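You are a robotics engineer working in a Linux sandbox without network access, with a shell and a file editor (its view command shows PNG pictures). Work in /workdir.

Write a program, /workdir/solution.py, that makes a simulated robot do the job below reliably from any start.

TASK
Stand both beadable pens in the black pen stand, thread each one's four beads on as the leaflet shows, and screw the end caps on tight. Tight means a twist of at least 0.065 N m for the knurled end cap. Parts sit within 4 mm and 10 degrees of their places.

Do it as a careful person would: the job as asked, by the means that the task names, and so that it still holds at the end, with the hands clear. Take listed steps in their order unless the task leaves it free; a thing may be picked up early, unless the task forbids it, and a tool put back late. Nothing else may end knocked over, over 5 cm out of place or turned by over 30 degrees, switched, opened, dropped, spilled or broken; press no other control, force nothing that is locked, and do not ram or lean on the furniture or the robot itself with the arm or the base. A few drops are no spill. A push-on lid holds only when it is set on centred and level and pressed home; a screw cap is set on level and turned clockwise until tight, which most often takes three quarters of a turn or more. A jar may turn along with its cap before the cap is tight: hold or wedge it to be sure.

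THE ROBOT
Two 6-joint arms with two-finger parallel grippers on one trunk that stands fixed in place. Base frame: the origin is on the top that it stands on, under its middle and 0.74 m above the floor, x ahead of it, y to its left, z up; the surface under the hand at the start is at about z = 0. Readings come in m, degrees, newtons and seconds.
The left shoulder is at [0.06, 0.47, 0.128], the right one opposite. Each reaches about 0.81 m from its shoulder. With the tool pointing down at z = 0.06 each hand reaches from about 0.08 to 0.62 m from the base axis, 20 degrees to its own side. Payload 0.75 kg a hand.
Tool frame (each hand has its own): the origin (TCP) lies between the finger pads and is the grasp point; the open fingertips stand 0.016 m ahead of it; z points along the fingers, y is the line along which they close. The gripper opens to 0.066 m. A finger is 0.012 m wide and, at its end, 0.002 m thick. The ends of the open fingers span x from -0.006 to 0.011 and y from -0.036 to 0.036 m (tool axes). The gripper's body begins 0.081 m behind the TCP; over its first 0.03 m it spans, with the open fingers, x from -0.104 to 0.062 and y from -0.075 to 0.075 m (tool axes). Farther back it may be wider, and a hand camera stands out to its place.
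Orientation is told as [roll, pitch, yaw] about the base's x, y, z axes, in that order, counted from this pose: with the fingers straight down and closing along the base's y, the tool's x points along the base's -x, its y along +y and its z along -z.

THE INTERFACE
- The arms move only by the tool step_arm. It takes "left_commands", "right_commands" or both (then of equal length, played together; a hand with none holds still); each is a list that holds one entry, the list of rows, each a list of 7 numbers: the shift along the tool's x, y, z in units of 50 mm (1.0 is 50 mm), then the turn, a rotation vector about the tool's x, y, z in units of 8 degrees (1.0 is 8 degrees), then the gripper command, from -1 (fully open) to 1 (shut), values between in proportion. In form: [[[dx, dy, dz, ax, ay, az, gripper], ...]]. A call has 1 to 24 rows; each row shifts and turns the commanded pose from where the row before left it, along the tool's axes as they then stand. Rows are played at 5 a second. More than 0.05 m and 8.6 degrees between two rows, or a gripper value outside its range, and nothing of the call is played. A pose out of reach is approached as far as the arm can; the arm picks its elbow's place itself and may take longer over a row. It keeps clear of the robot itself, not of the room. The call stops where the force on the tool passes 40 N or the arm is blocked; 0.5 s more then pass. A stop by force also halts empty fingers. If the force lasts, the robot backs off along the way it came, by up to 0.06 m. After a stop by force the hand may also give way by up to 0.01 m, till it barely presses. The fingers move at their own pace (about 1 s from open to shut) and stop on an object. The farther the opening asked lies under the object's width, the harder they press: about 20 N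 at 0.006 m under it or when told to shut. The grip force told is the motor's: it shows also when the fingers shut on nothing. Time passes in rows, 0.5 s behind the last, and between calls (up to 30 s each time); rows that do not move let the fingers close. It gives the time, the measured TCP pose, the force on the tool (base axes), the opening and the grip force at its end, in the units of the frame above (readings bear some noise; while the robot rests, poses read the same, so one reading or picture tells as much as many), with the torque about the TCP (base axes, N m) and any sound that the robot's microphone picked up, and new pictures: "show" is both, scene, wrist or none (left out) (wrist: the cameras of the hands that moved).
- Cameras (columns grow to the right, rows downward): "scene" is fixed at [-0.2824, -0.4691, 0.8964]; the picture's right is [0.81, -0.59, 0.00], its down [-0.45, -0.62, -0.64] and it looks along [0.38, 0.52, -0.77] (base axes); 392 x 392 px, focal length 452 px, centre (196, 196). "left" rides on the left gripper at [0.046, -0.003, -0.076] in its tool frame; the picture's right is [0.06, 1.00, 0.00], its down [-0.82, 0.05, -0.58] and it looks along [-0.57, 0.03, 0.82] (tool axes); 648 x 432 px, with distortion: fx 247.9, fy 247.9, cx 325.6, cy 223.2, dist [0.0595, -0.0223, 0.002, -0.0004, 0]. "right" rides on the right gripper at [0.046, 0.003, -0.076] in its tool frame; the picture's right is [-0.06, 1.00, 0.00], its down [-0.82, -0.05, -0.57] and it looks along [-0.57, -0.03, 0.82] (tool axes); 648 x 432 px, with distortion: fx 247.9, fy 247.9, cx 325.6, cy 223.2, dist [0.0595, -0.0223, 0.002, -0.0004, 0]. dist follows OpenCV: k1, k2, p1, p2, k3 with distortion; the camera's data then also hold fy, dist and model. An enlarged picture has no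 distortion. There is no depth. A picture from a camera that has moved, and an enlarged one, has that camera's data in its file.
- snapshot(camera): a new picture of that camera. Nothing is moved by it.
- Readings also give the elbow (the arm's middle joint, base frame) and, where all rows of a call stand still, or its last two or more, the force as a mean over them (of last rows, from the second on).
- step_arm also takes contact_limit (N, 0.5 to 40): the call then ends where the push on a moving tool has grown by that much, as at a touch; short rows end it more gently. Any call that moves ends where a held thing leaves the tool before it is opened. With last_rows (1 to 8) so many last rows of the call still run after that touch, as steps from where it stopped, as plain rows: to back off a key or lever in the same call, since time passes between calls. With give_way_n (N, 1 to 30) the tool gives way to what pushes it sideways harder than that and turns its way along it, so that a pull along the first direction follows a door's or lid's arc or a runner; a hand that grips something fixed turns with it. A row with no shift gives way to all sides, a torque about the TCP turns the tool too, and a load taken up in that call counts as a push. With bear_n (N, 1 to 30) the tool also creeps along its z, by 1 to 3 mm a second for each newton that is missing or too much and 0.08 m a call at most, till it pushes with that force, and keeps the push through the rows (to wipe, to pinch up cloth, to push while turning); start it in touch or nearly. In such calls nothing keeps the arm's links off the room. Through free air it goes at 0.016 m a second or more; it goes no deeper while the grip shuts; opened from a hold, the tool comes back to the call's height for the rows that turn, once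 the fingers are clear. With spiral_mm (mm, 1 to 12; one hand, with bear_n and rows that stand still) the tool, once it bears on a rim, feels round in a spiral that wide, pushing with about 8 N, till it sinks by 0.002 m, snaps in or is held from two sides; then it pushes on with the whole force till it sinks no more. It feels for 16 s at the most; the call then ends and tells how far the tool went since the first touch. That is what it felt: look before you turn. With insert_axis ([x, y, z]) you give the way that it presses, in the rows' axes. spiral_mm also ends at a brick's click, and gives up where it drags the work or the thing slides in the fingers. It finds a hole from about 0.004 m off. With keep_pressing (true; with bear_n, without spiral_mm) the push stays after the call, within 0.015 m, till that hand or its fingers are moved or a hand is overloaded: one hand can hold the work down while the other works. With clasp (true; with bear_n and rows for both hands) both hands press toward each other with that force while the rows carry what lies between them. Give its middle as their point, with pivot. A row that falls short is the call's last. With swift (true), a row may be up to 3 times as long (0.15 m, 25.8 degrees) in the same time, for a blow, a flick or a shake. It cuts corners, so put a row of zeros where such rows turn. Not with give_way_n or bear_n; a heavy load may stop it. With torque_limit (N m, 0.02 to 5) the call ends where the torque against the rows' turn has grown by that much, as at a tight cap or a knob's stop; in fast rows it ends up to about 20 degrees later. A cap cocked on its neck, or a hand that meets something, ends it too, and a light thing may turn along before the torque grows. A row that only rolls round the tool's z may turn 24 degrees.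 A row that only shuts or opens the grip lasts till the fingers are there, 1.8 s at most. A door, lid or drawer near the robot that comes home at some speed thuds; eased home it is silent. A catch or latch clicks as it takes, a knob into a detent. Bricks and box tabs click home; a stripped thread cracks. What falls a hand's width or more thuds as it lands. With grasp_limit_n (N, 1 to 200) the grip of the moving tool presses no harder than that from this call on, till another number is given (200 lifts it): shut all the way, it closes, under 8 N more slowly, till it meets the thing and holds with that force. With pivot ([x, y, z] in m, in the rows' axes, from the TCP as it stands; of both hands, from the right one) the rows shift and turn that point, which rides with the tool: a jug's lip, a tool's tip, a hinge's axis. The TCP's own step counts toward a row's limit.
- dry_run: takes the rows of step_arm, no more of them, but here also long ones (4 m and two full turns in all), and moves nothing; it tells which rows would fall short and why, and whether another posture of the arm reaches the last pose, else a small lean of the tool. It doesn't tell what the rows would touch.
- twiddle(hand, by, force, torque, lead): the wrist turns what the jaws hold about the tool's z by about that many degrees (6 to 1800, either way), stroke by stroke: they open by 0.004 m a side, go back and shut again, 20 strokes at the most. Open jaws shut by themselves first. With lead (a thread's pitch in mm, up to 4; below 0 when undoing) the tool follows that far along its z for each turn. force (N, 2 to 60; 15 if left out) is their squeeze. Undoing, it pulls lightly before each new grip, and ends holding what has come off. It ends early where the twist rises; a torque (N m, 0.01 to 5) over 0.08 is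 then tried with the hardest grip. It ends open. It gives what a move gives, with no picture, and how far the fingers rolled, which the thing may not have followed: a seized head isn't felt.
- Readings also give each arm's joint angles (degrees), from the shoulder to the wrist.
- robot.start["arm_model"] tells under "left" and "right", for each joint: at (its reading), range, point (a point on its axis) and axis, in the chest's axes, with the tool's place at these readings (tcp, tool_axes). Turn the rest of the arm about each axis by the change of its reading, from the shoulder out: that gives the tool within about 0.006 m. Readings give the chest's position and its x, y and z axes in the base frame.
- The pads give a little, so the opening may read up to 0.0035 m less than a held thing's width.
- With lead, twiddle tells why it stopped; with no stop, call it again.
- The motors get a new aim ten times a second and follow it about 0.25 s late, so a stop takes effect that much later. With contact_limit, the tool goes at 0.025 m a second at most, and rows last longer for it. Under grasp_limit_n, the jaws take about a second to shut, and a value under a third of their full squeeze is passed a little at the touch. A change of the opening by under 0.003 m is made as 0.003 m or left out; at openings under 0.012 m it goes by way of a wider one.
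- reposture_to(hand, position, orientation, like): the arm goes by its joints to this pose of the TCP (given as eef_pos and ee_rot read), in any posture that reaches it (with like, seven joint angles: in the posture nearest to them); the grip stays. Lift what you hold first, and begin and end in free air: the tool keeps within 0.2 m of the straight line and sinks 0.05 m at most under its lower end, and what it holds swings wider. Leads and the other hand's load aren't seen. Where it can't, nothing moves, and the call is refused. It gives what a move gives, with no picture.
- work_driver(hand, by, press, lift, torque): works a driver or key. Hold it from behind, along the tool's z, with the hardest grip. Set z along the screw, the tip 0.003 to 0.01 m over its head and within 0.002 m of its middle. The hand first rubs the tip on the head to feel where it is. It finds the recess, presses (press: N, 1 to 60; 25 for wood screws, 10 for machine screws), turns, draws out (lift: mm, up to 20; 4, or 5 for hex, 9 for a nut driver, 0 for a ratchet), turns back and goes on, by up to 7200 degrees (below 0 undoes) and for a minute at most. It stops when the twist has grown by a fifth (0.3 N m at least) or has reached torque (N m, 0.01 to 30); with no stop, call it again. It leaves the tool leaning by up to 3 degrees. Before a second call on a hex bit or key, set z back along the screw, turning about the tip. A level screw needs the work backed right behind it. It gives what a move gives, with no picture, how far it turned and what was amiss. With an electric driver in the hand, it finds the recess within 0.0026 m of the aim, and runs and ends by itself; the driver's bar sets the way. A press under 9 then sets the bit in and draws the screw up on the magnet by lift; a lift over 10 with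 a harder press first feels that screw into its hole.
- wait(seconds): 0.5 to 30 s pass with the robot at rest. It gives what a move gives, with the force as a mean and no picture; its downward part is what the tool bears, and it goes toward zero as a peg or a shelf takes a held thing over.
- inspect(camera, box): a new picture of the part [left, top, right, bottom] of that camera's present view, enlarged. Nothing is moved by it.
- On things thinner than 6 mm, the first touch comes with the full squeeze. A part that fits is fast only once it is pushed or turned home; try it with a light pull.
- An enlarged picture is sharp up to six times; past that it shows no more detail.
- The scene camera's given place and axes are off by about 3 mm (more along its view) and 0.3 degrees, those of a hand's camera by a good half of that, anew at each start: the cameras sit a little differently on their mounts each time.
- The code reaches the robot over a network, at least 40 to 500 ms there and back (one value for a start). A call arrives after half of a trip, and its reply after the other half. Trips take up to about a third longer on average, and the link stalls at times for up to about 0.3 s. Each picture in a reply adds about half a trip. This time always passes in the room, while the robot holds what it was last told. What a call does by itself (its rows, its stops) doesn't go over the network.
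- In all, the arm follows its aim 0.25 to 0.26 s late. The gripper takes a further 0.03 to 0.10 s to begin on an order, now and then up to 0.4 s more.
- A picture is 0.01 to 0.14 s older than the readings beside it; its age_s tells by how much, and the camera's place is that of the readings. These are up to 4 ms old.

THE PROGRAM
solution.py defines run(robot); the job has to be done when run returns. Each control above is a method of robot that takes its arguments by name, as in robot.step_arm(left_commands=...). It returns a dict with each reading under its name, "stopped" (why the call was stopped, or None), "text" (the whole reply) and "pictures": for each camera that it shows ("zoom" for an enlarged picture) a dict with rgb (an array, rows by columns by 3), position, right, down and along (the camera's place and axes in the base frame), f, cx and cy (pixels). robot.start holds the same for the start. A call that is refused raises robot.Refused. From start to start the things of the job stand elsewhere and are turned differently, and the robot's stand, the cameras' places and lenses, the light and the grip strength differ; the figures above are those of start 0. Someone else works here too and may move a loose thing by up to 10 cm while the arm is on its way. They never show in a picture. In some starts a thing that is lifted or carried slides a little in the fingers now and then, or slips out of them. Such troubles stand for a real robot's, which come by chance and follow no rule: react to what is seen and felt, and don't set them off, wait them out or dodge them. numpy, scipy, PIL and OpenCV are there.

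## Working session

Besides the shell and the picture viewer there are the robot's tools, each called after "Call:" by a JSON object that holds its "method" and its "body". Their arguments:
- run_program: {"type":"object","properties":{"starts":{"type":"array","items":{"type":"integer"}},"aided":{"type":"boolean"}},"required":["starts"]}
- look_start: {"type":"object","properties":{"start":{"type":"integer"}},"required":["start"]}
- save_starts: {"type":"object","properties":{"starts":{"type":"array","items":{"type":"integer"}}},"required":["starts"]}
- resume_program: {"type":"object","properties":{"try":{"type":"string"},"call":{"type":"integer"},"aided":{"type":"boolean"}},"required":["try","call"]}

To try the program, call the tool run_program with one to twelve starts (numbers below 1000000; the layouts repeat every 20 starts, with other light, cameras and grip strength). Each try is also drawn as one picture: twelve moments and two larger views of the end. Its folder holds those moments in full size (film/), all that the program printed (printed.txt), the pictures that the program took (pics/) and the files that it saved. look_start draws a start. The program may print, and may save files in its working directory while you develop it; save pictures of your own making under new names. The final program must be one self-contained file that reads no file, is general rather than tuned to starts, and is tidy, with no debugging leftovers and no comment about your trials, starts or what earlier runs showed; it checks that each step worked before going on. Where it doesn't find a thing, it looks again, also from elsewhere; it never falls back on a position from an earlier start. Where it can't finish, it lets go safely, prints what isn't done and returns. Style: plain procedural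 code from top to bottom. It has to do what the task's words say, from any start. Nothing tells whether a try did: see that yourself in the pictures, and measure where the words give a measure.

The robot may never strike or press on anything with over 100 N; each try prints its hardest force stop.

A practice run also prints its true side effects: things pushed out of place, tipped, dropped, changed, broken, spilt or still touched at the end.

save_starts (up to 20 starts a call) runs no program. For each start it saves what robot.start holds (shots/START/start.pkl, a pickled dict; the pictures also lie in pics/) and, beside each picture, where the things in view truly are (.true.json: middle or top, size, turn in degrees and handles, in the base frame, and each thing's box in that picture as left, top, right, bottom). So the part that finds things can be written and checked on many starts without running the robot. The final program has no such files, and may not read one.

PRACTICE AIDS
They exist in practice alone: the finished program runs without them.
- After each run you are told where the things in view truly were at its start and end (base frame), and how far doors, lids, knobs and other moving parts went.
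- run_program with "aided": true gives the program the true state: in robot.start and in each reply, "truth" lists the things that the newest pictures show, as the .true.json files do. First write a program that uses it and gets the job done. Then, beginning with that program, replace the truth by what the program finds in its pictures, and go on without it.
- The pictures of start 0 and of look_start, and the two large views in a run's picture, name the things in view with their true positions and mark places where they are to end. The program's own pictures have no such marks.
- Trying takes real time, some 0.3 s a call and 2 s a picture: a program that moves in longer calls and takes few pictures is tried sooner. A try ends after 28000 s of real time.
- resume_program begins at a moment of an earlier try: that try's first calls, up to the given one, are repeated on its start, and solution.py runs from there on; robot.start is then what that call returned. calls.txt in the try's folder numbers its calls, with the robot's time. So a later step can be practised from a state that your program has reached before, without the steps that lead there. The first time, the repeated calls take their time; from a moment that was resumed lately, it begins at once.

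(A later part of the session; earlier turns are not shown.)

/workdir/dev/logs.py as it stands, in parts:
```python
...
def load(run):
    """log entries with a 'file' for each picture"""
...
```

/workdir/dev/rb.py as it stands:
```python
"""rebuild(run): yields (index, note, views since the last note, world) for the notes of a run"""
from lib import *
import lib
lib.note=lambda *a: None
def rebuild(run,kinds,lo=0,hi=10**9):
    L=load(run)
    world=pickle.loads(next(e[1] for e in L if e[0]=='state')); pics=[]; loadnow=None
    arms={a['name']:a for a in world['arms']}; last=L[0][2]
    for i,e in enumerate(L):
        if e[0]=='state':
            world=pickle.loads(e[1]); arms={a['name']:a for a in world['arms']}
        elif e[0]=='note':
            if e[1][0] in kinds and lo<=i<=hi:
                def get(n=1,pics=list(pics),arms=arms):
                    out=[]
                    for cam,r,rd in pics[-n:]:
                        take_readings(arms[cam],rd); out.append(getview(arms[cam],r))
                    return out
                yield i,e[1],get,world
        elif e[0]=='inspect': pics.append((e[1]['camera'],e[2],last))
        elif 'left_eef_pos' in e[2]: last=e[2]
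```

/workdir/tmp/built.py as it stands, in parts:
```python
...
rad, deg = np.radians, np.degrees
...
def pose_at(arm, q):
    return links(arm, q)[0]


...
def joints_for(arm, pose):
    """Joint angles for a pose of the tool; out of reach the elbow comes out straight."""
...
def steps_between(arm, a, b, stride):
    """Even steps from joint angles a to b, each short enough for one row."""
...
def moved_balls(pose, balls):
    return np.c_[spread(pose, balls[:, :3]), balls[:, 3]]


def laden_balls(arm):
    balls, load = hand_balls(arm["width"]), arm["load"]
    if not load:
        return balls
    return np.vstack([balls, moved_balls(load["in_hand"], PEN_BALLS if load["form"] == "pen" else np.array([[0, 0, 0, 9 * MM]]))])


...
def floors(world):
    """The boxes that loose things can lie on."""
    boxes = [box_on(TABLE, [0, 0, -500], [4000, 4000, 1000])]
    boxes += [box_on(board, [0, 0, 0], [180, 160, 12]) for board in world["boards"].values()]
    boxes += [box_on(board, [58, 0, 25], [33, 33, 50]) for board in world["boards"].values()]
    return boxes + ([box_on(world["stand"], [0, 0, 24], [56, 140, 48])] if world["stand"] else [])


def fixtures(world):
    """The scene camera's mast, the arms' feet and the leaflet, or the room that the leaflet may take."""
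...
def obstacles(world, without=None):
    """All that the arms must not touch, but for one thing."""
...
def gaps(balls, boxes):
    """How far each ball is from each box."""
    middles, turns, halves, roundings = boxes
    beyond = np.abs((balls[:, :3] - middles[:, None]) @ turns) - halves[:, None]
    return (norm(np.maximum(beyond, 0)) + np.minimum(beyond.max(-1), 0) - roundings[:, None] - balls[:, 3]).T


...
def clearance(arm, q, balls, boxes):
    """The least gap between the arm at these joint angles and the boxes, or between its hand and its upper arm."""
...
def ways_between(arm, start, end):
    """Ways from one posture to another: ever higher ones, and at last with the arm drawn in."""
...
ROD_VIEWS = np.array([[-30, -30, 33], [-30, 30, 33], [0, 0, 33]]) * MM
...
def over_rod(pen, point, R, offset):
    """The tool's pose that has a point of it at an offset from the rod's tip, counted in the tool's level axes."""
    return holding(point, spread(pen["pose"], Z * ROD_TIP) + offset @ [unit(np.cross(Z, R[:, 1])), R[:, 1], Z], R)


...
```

View /workdir/tmp/m.png

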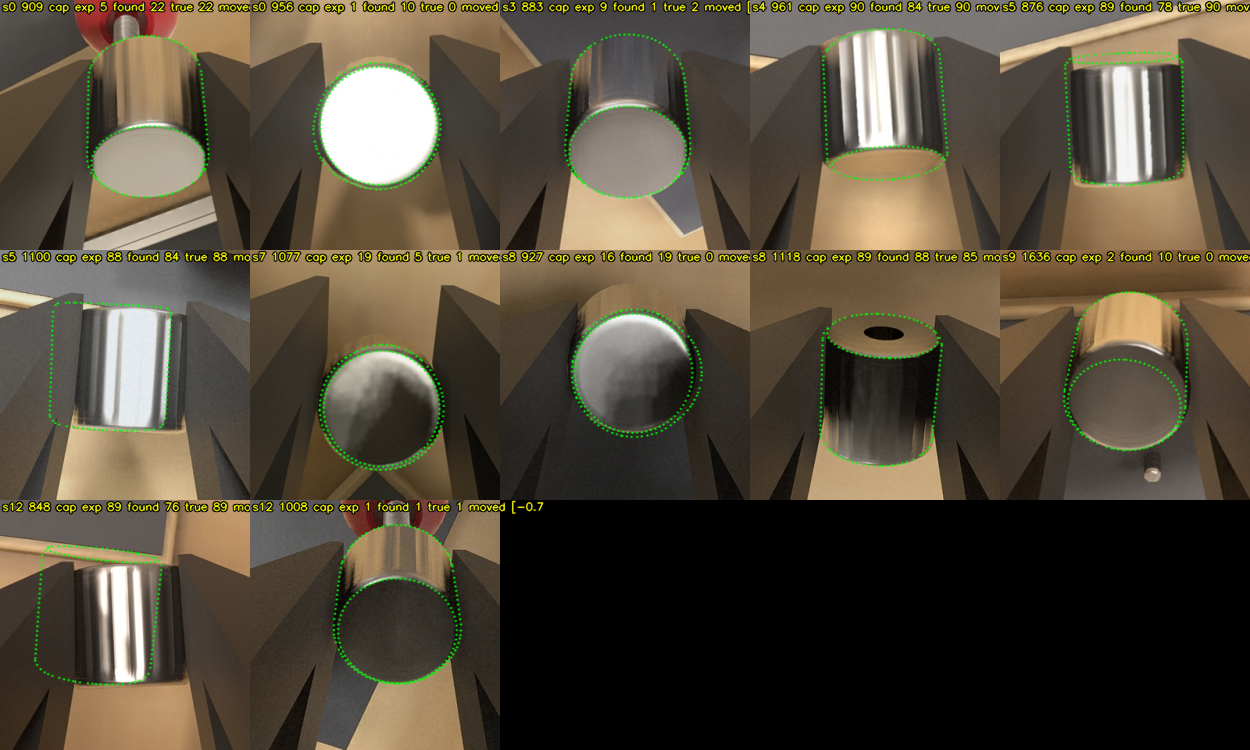

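```bash
cd /workdir/dev; cat mock.py; cat lint.py
```

```text
"""Kinematic mock with oracle vision: mock.py first last [v]"""
import lib, time, copy
from lib import *
import show
START=filled(load('020_start1')[0][2])
NOTES=[]; VERBOSE=len(sys.argv)>3
def note(*a):
    if a[0]=='world': S['world']=a[1]; return
    NOTES.append(a)
    if VERBOSE and a[0] not in('trim','lower'): print('  ',show.fmt(a))
S={}
def layout(rng):
    bx,by=rng.choice([.1,.15,.2,.25,.3]),rng.choice([.085,.135,.185])
    boards={'left':level_pose(bx,by,0,0),'right':level_pose(bx,by-.38,0,0)}
    yaw=rad(rng.uniform(-22,22))
    stand=level_pose(np.clip(bx+rng.uniform(-.01,.05),.12,.30),by-.19+rng.uniform(-.015,.015),0,yaw)
    leaf=level_pose(bx+rng.uniform(.2,.24),by-.19+rng.uniform(-.12,.12),0,rad(rng.uniform(-10,10)))
    w=dict(boards=boards,stand=stand,leaflet=leaf,arms=S['arms'],parts=[],pens=[dict(name=n,form='pen',stack=[],sunk=True,pose=compose(boards[s],(np.array([.058,0,.05]),np.eye(3)))) for n,s in(('pink','left'),('teal','right'))])
    for side,names in(('left','red blue yellow gold cap'),('right','green purple white silver cap')):
        for n in names.split():
            while True:
                p=boards[side][0]+[rng.uniform(-.12,.13),rng.uniform(-.11,.11),0]; p[2]=floor_under(w,p)
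                f=FORMS[n]; t=0 if rng.random()<.55 else {'round':rng.uniform(35,90),'faceted':rng.choice([49,90]),'spacer':rng.choice([30,90]),'cap':rng.choice([90,90,180])}[f]
                R=turn(Z*rng.uniform(0,7))@turn(Y*rad(t)); part=dict(name=n,form=f)
                lev=all(floor_under(w,p+o)==p[2] for o in ring(8,0,8)); p[2]+=lowest(part,R)
                g=gaps(np.r_[p,.009][None],obstacles(w))[0,3:].min()
                if lev and p[2]<.03 and g>.001: break
            w['parts'].append(dict(part,pose=(p,R)))
    return w
class Robot:
    class Refused(Exception): pass
    def __init__(s,rng):
        s.start=START; s.rng=rng; s.arms={n:new_arm(s,n) for n in('left','right')}; S['arms']=list(s.arms.values()); s.clock=0; s.calls=0; s.worst=(1,None)
        for a in s.arms.values(): a['cmd']=tool_pose(a); a['held']=None
        s.w=layout(rng)
    def reply(s,text=''):
        r={'stopped':None,'text':text,'clock':s.clock}; s.calls+=1
        for n,a in s.arms.items():
            p,R=tool_pose(a); r.update({n+'_eef_pos':list(p),n+'_ee_rot':list(Rotation.from_matrix(R@DOWN).as_euler('xyz',degrees=True)),n+'_grip_width':a['width'],n+'_force':[0,0,0],n+'_joint angles':[0]*7})
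            if a['held']: a['held']['pose']=compose((p,R),a['in'])
        return r
    def reposture_to(s,hand,**k): a=s.arms[hand]; a['cmd']=tool_pose(a); return s.reply()
    def wait(s,seconds): return s.reply()
    def twiddle(s,hand,**k): s.release(s.arms[hand]); s.arms[hand]['cmd']=tool_pose(s.arms[hand]); return s.reply('rose to the torque')
    def release(s,a):
        t=a['held']; a['held']=None
        if not t: return
        p,R=t['pose']; tilt=angle_between(R[:,2],Z)
        if t['form']=='pen':
            for h in(.04,-.04):
                seat=compose(s.w['stand'],(np.array([0,h,.048]),np.eye(3)))
                if norm((p-seat[0])[:2])<.006 and tilt<10: t['pose']=seat; t['sunk']=True; return
            tilt=95
        for pen in s.w['pens']:
            if t['form']!='pen' and norm((p-pen['pose'][0])[:2])<.004 and p[2]>.1:
                if min(tilt,180-tilt)>10: print('  tilted on rod',t['name'],tilt)
                t['pose']=spread(pen['pose'],Z*(stack_height(pen)+HALF_HEIGHT[t['form']])),np.eye(3); pen['stack'].append(t); s.w['parts']=[x for x in s.w['parts'] if x is not t]; return
        f=t['form']; low=min(tilt,180-tilt)
        new={'round':0 if low<28 else low,'faceted':0 if low<35 else 49 if low<70 else 90,'spacer':0 if low<58 else 90,'cap':0 if low<43 else 90,'pen':85}[f]
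        new=new if tilt<90 else 180-new
        R=turn(Z*np.arctan2(R[1,2],R[0,2]))@turn(Y*rad(new)); t['sunk']=False
        t['pose']=np.r_[p[:2],floor_under(s.w,p)+lowest(t,R)],R; s.staged=getattr(s,'staged',[])+[t['name']]
    def step_arm(s,grasp_limit_n=None,**k):
        (key,(rows,)),=k.items(); a=s.arms[key.split('_')[0]]
        assert 1<=len(rows)<=24
        for r in rows:
            assert norm(np.array(r[:3]))<=1.0001 and norm(np.array(r[3:6]))*8<=8.6 and -1<=r[6]<=1,r
            a['cmd']=compose(a['cmd'],(np.array(r[:3])*.05,turn(rad(8)*np.array(r[3:6])))); s.clock+=.2
            aim=joints_for(a,a['cmd']); (_,R),piv,axs=links(a,aim); sag=SAG*np.cross(axs,piv[5]+.1*R[:,2]-piv)[:,2]; band=FRICTION+.55*np.abs(sag)
            rest=aim-sag+rad(.15)*s.rng.normal(size=6); a['q']=np.clip(a['q'],rest-band,rest+band)
            if (a['q']<a['limits'][:,0]).any() or (a['q']>a['limits'][:,1]).any(): print('  LIMIT',a['name'],deg(a['q']))
            if a['held']: a['held']['pose']=compose(tool_pose(a),a['in'])
            near=[t for t in s.w['parts']+s.w['pens'] if t is not a['held'] and norm(t['pose'][0]-tool_pose(a)[0])>(.03 if t['form']!='pen' else 0) and not(t['form']=='pen' and norm((t['pose'][0]-tool_pose(a)[0])[:2])<.035)]
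            c=clearance(a,a['q'],hand_balls(a['width']),obstacles(dict(s.w,parts=[t for t in near if t['form']!='pen'],pens=[t for t in near if t['form']=='pen'])))
            if c<s.worst[0]: s.worst=c,show.fmt(NOTES[-1]) if NOTES else ''
        want=(1-r[6])/2*.066; s.clock+=.6
        if want<.003 and not a['held']:
            tool=tool_pose(a); t=min(s.w['parts']+s.w['pens'],key=lambda t:norm(middle_of(t,t['pose'])-spread(tool,Z*.01)))
            if norm(middle_of(t,t['pose'])-spread(tool,Z*.01))<.011:
                p,R=compose(inverse(tool),t['pose'])
                if t['form']!='round' and abs(R[1,2])<.5: R=turn_between(R[:,2],unit(R[:,2]*[1,0,1]))@R
                a['held']=t; a['in']=p-Y*middle_of(t,(p,R))[1],R
        if want>.003: s.release(a)
        a['width']=.014 if a['held'] else want
        return s.reply()
def near_truth(things,pose,name,within=.008):
    return next((t for t in things if t['name']==name and norm(t['pose'][0]-pose[0])<within),None)
def calibrate(robot,world):
    world.update(boards=robot.w['boards'],leaflet=robot.w['leaflet'])
    for arm in world['arms']: park(robot,world,arm)
    return [0]
def find_stand(world,*a): world['stand']=S['robot'].w['stand']; return True
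sight_stand=find_stand
def colour_at(view,p,r): return 'pink' if p[1]>0 else 'teal'
in_sight=project=lambda *a: True
def look(robot,arm,*a): return {'arm':arm,'camera':compose(tool_pose(arm),arm['camera'])}
def past_load(v): return v
def fit(views,shape,guess,*a): return guess,1,None
def survey(robot,world,centre,lean):
    arm=employ(robot,world,nearer_arm(world,centre))
    if not go_and_face(robot,world,arm,centre,0.32,lambda way,q:4*norm(way-unit(Z+lean))): print('  no survey view',centre); return
    for t in robot.w['parts']:
        if np.abs(t['pose'][0]-centre).max()<.16 and all(norm(p['pose'][0]-t['pose'][0])>.013 for p in world['parts']): world['parts'].append(dict(name=t['name'],form=t['form'],pose=t['pose'],sure=False,failures=[],places=[]))
def examine(robot,world,part):
    arm=employ(robot,world,nearer_arm(world,part['pose'][0])); t=near_truth(robot.w['parts'],part['pose'],part['name'])
    if not go_and_face(robot,world,arm,part['pose'][0],0.16,lambda way,q:4*(1-abs(way@part['pose'][1][:,2]))): print('  no examine view',part['pose'][0]); t=None
    if t:
        part.update(pose=t['pose'],sure=True); note('examined',part['name'],part['pose'],0)
        f=abs(unit(look(robot,arm)['camera'][0]-t['pose'][0])@t['pose'][1][:,2])
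        if f<.45 and t['form'] in('cap','spacer'): print('  poor facing %.2f'%f,t['name'],t['pose'][0])
    else: forget(world,part)
def sight_part(view,part,pose,*a):
    w=S['robot'].w; t=near_truth(w['parts']+w['pens'][0]['stack']+w['pens'][1]['stack'],pose,part['name'])
    return t and (t['pose'][0],t['pose'][1] if t['pose'][1][:,2]@pose[1][:,2]>0 else t['pose'][1]@DOWN)
def sight_pen(views,pen,pose,*a):
    t=near_truth(S['robot'].w['pens'],pose,pen['name'],.012); return (t['pose'],1) if t and views else (pose,0)
def locate_pen(robot,world,pen,near):
    t=[t for t in robot.w['pens'] if t['name']==pen['name']][0]; pen.update(pose=t['pose'],sunk=t['sunk'],sure=True,seated=norm(t['pose'][0]-seat_of(world,pen)[0])<.01); return pen
def examine_pen(robot,world,arm,pen,point):
    pen['pose']=min(holes(world),key=lambda h:norm(h[0]-point)); n=len(pen_views(robot,world,arm,spread(pen['pose'],Z*.035),.1,3))
    if n<3: print('  only',n,'pen views')
    return locate_pen(robot,world,pen,point)
for n in 'note calibrate find_stand look past_load fit survey examine sight_part sight_pen locate_pen examine_pen sight_stand colour_at in_sight project'.split(): setattr(lib,n,globals()[n])
if __name__=='__main__':
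  for seed in range(int(sys.argv[1]),int(sys.argv[2])):
    NOTES.clear(); t0=time.process_time(); S['robot']=r=Robot(np.random.default_rng(seed))
    print('seed',seed,r.w['boards']['left'][0],end=' '); run(r)
    print('   t %.0f calls %d cpu %.0f'%(r.clock,r.calls,time.process_time()-t0),'picks',sum(n[0]=='grasp' for n in NOTES),'staged',getattr(r,'staged',[]),'worst %.1f'%(r.worst[0]*1000),r.worst[1][:50],flush=True)
import ast,sys,builtins,symtable
src=open(sys.argv[1]).read(); top=symtable.symtable(src,'s','exec'); g={s.get_name() for s in top.get_symbols() if s.is_assigned() or s.is_imported() or s.is_namespace()}|set(dir(builtins))
used=set()
def walk(t):
    for s in t.get_symbols():
        if s.is_global() and s.is_referenced():
            used.add(s.get_name())
            if s.get_name() not in g: print('undefined',s.get_name(),'in',t.get_name())
    for c in t.get_children(): walk(c)
walk(top)
print('unused',sorted(n for n in g-used-set(dir(builtins)) if n!='run'), 'lines',src.count('\n'))
```

```bash
cd /workdir/dev; for s in 0 1 3 4 5 6 7 8 9 10 11 12; do echo "s$s: $(python3 show.py 023_start$s grasp,lost,'set down',mount | awk '{if($4=="grasp")printf "%s ",$5; else if($4=="set")printf "(down) "; else if($4=="LOST")printf "LOST "; else if($4=="mount" && $7!="None") printf ". "; else if($3=="STOP") printf "STOP "}')"; done; python3 show.py 023_start0 835 1010 -,spot,trim,metal,examine | cut -c1-130
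```

```text
s0: pink . teal . blue . purple . yellow . gold . silver . white . green . red . cap . STOP cap . . (down) cap (down) cap cap . STOP 
s1: pink . teal . blue . purple . yellow . STOP LOST yellow . gold . silver . white (down) white . green . red . cap . STOP cap cap . STOP 
s3: pink . teal . blue . purple . . . . (down) purple . yellow . gold . silver . white . green . red . cap (down) cap . STOP cap . STOP 
s4: pink . teal . blue . purple . yellow . gold . silver . white . green . red red . cap (down) cap . STOP cap (down) cap . 
s5: pink . teal . blue . purple . . yellow . gold . silver . white . green . red . cap (down) cap . STOP cap (down) cap . STOP 
s6: pink . teal . blue . purple . yellow . 
s7: pink . teal . blue . purple (down) purple . yellow . gold . STOP LOST gold . silver . white . green . red . cap (down) cap . STOP cap cap . STOP 
s8: pink . teal . blue . purple . yellow . gold . silver silver . white . green . red . cap (down) STOP LOST cap . STOP cap (down) cap (down) cap . STOP 
s9: pink . teal . blue . purple . yellow . gold . STOP LOST gold . silver . white . STOP LOST white . green . red . cap . cap (down) STOP 
s10: pink . teal . blue . purple . 
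s11: pink . teal . 
s12: pink . teal . blue . purple . yellow . gold . silver . white . green . red . cap (down) cap . STOP cap . STOP 
838 c434 t848 sight cap moved (1.5 1.2 0.5) t0/az165->t0/az150 score 74 share 0.78 cap
840 c434 t848 step cap pink
847 c439 t860 examined cap (15.8 -260.7 11.6) t0/az-90 hole 1.00
848 c439 t860 grasp cap cost 1.91 right (15.7 -261.2 24.1) yaw-105 p-0 open 32
853 c443 t870 sight cap moved (-1.2 0.8 5.3) t0/az-90->t2/az46 score 62 share 0.64 cap
864 c448 t878 closed cap False w13.1 (1.4 0.1 9.4) lean-1 skew2
867 c450 t880 sight cap moved (-1.0 -0.1 -1.3) t2/az105->t4/az92 score 26 share 0.67 cap
868 c450 t880 load cap (1.4 -1.0 10.1) lean1 skew-0 w13.1
870 c450 t880 mount cap right yaw-165 p-0 holds True
880 c459 t897 pen pink n=3 (127.1 39.8 47.1) t1/az135 share 0.66 moved (0.1 1.8 -1.0)
882 c460 t897 sight cap moved (0.6 1.3 0.9) t1/az27->t5/az-155 score 28 share 0.60 cap
883 c460 t897 load cap (2.0 -2.1 9.7) lean-5 skew1 w13.1
890 c463 t902 lower (-0.1 0.0 0.7) None w13.1 F[-0.1, -0.1, 0.8]
894 c464 t904 lower (-0.3 -1.5 -3.6) None w12.9 F[0.9, 3.5, 7.5]
897 c465 t905 mount cap right yaw-30 p-0 holds True
907 c474 t921 pen pink n=3 (126.9 39.3 46.7) t0/az93 share 0.62 moved (-0.2 -0.4 -0.4)
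909 c475 t921 sight cap moved (-0.1 1.6 -1.2) t5/az-18->t22/az-31 score 50 share 0.89 cap
910 c475 t921 load cap (3.0 -0.7 10.6) lean-22 skew-0 w12.9
912 c475 t921 mount cap right None holds True
913 c475 t921 set down cap cost 4.00 (59.0 -60.9 18.8) yaw75 p-22
935 c492 t958 examined cap (60.2 -57.1 6.4) t0/az-90 hole 1.01
936 c492 t958 grasp cap cost 5.87 right (59.1 -61.2 16.6) yaw-105 p20 open 25
942 c497 t975 sight cap moved (-1.5 -0.7 -1.3) t0/az-90->t1/az107 score 66 share 0.92 cap
953 c502 t982 closed cap False w12.9 (-1.0 1.2 11.5) lean22 skew0
956 c504 t984 sight cap moved (-1.8 0.1 0.4) t1/az119->t10/az49 score 48 share 0.88 cap
957 c504 t984 load cap (-1.2 -1.8 11.2) lean30 skew6 w12.9
959 c504 t984 mount cap right None holds True
960 c504 t984 set down cap cost 4.47 (4.8 -100.7 18.7) yaw-30 p30
988 c526 t1032 examined cap (-2.0 -96.1 6.9) t0/az-90 hole 1.00
989 c526 t1032 grasp cap cost 2.89 right (-2.3 -96.6 17.9) yaw-120 p-0 open 32
cpu 72 pictures 159
```

```bash
cd /workdir/dev; python3 show.py 023_start3 -,spot,trim,metal,examine | awk '/step purple/{f=1} /step yellow/{f=0} f' | cut -c1-130; python3 show.py 023_start5 -,spot,trim,metal,examine | awk '/step purple/{f=1} /step yellow/{f=0} f' | cut -c1-130
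```

```text
315 c180 t336 step purple pink
351 c200 t370 examined purple (96.3 -267.3 14.0) t0/az-90 hole 0.38
352 c200 t370 grasp purple cost 0.56 right (94.2 -269.5 24.0) yaw-135 p-0 open 32
357 c204 t382 sight purple moved (-0.4 -0.6 0.3) t0/az-90->t0/az43 score 105 share 0.95 purple
364 c207 t388 closed purple False w16.8 (3.2 -0.5 9.3) lean-1 skew1
367 c209 t389 sight purple moved (0.1 -0.7 0.0) t0/az-46->t0/az-48 score 66 share 0.93 purple
368 c209 t389 load purple (2.8 0.5 9.2) lean-1 skew1 w16.8
370 c209 t389 mount purple right yaw75 p-1 holds True
372 c209 t389 mount purple right yaw105 p-1 holds True
374 c209 t389 mount purple right yaw45 p-1 holds True
376 c209 t389 mount purple right yaw135 p-1 holds True
377 c209 t389 set down purple cost 0.82 (41.2 -117.6 18.1) yaw75 p-1
391 c219 t409 examined purple (41.2 -122.3 7.6) t0/az-90 hole 0.65
392 c219 t409 grasp purple cost 0.78 right (39.7 -124.9 17.6) yaw-120 p-0 open 32
399 c225 t424 sight purple moved (-0.6 -0.7 1.3) t0/az-90->t0/az19 score 98 share 0.90 purple
406 c228 t429 closed purple False w16.8 (4.0 -0.0 8.0) lean-1 skew1
409 c230 t431 sight purple moved (0.9 -0.1 -0.2) t0/az45->t0/az21 score 49 share 0.80 purple
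410 c230 t431 load purple (4.4 0.8 8.2) lean-1 skew0 w16.8
412 c230 t431 mount purple right yaw15 p-1 holds True
421 c238 t446 pen pink n=3 (161.0 -5.1 48.2) t0/az61 share 0.63 moved (0.9 -0.1 0.2)
423 c239 t446 sight purple moved (0.3 -1.2 -0.8) t0/az73->t0/az92 score 60 share 0.83 purple
424 c239 t446 load purple (4.6 -0.4 8.7) lean-1 skew1 w16.8
429 c241 t450 lower (-0.1 0.1 0.7) None w16.8 F[1.0, 2.2, 0.0]
433 c242 t451 lower (0.3 -0.1 -0.7) None w16.8 F[0.3, 2.1, 1.3]
439 c244 t453 lower (-0.1 0.4 -0.8) None w16.8 F[0.0, 1.9, 1.3]
449 c248 t458 lower (-0.3 0.0 -0.3) None w16.8 F[0.0, 1.1, 0.1]
453 c251 t461 sight purple moved (-0.1 0.3 0.6) t0/az61->t0/az31 score 77 share 0.83 purple
348 c200 t343 step purple pink
354 c204 t350 examined purple (204.4 -290.3 14.4) t0/az-90 hole 0.31
355 c204 t350 grasp purple cost 0.61 right (206.6 -288.2 24.4) yaw45 p-0 open 32
359 c207 t357 sight purple moved (0.5 -0.6 0.7) t0/az-90->t0/az86 score 103 share 0.99 purple
368 c211 t363 closed purple False w16.3 (3.8 -0.2 8.4) lean1 skew1
371 c213 t365 sight purple moved (0.9 -0.3 -0.0) t1/az72->t0/az70 score 64 share 0.89 purple
372 c213 t365 load purple (3.4 -0.8 8.3) lean1 skew1 w16.3
374 c213 t365 mount purple right yaw75 p1 holds True
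382 c220 t376 pen pink n=3 (218.8 -10.4 45.9) t1/az99 share 0.60 moved (0.0 0.1 -2.1)
384 c221 t376 sight purple moved (-0.8 -0.2 -0.5) t0/az46->t0/az-1 score 56 share 0.78 purple
385 c221 t376 load purple (3.9 -0.1 8.7) lean1 skew1 w16.3
402 c229 t386 lower (-0.4 -1.9 -5.0) None w16.3 F[-1.4, -1.8, 0.3]
405 c230 t387 mount purple right yaw45 p1 holds True
414 c238 t396 pen pink n=3 (218.8 -10.5 47.6) t1/az107 share 0.65 moved (-0.0 -0.1 1.7)
416 c239 t396 sight purple moved (0.5 -0.4 -0.6) t0/az50->t1/az-11 score 55 share 0.88 purple
417 c239 t396 load purple (3.9 -0.7 9.0) lean1 skew-1 w16.3
424 c242 t400 lower (0.3 -0.0 -1.5) None w16.3 F[0.1, 0.8, -0.3]
430 c244 t402 lower (1.1 0.4 1.4) None w16.3 F[-0.4, -0.5, -0.4]
434 c245 t404 lower (-0.5 -0.1 1.4) None w16.3 F[0.8, 2.2, 0.4]
438 c246 t405 lower (-0.4 0.6 0.4) None w16.3 F[0.4, 1.2, 0.5]
442 c249 t408 sight purple moved (-0.2 -0.6 0.3) t1/az107->t0/az127 score 69 share 0.82 purple
```

```bash
cd /workdir/dev; python3 show.py 023_start5 385 402; python3 - <<'EOF'
from rb import *
L=load('023_start3')
w=pickle.loads(L[369][1]); arm=w['arms'][1]; pen=w['pens'][0]; R=L[370][1][3]
goal=over_rod(pen,arm['load']['in_hand'][0],R,ROD_VIEWS[0])
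start,end=arm['q'],joints_for(arm,goal); print(deg(start),deg(end))
boxes,balls=obstacles(w),laden_balls(arm)
print([clearance(arm,q,balls,boxes) for q in (start,end)])
for st in ways_between(arm,start,end):
    qs=[q for a,b in zip(st,st[1:]) for q in steps_between(arm,a,b,0.012)]
    c=[clearance(arm,q,balls,boxes) for q in qs]; k=int(np.argmin(c)); q=qs[k]
    g=gaps(moved_balls(pose_at(arm,q),balls),boxes)
    print('%.1f'%(c[k]*1000),k,len(qs),np.round(deg(q)),'%.1f'%(g.min()*1000),np.unravel_index(g.argmin(),g.shape),pose_at(arm,q)[0])
print(len(floors(w)),len(fixtures(w)))
EOF
```

```text
385 c221 t376 load purple (3.9 -0.1 8.7) lean1 skew1 w16.3
387 c222 t378    trim (-0.6 -0.2 -4.6) F0.6
389 c223 t379    trim (0.1 -1.0 -4.3) F0.1
391 c224 t380    trim (-0.5 -0.6 -2.5) F0.7
393 c225 t382    trim (0.5 -1.0 -1.6) F0.8
395 c226 t382    trim (0.6 1.4 -1.5) F-0.4
397 c227 t384    trim (0.0 0.0 -2.1) F-1.0
399 c228 t385    trim (0.0 0.3 1.7) F-0.2
401 c229 t386    trim (-0.4 -1.9 -5.0) F0.3
402 c229 t386 lower (-0.4 -1.9 -5.0) None w16.3 F[-1.4, -1.8, 0.3]
cpu 69 pictures 188
[  79.36  -18.63  142.57    0.32   57.34 -145.62] [73.35 31.08 53.2   1.84 94.03 -1.38]
[np.float64(0.025418670647950933), np.float64(0.03208014230348921)]
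-11.5 20 39 [ 76.   8.  94.   1.  77. -68.] -11.5 (np.int64(79), np.int64(26)) [ 0.15 -0.09  0.15]
-11.5 20 39 [ 76.   8.  94.   1.  77. -68.] -11.5 (np.int64(79), np.int64(26)) [ 0.15 -0.09  0.15]
-5.9 21 39 [ 76.   8.  92.   1.  79. -65.] -5.9 (np.int64(79), np.int64(26)) [ 0.15 -0.08  0.16]
-5.4 4 40 [  79.  -25.  135.    0.   70. -146.] 84.8 (np.int64(50), np.int64(28)) [ 0.09 -0.27  0.12]
-19.9 9 42 [  80.  -27.  128.    0.   81. -146.] 131.1 (np.int64(50), np.int64(4)) [ 0.09 -0.27  0.17]
-24.3 13 48 [  80.  -28.  119.    0.   91. -146.] 173.5 (np.int64(50), np.int64(4)) [ 0.09 -0.27  0.22]
-20.4 18 54 [  80.  -28.  108.    0.  100. -146.] 202.4 (np.int64(40), np.int64(26)) [ 0.09 -0.27  0.27]
-5.7 24 60 [  80.  -25.   94.    0.  111. -146.] 216.4 (np.int64(67), np.int64(7)) [ 0.09 -0.27  0.33]
-5.4 4 72 [  79.  -25.  135.    0.   70. -146.] 84.8 (np.int64(50), np.int64(28)) [ 0.09 -0.27  0.12]
-23.6 12 74 [  80.  -28.  122.    0.   87. -146.] 156.0 (np.int64(50), np.int64(4)) [ 0.09 -0.27  0.2 ]
-18.7 19 75 [  80.  -27.  106.    0.  102. -146.] 207.4 (np.int64(67), np.int64(7)) [ 0.09 -0.27  0.28]
6 6
```

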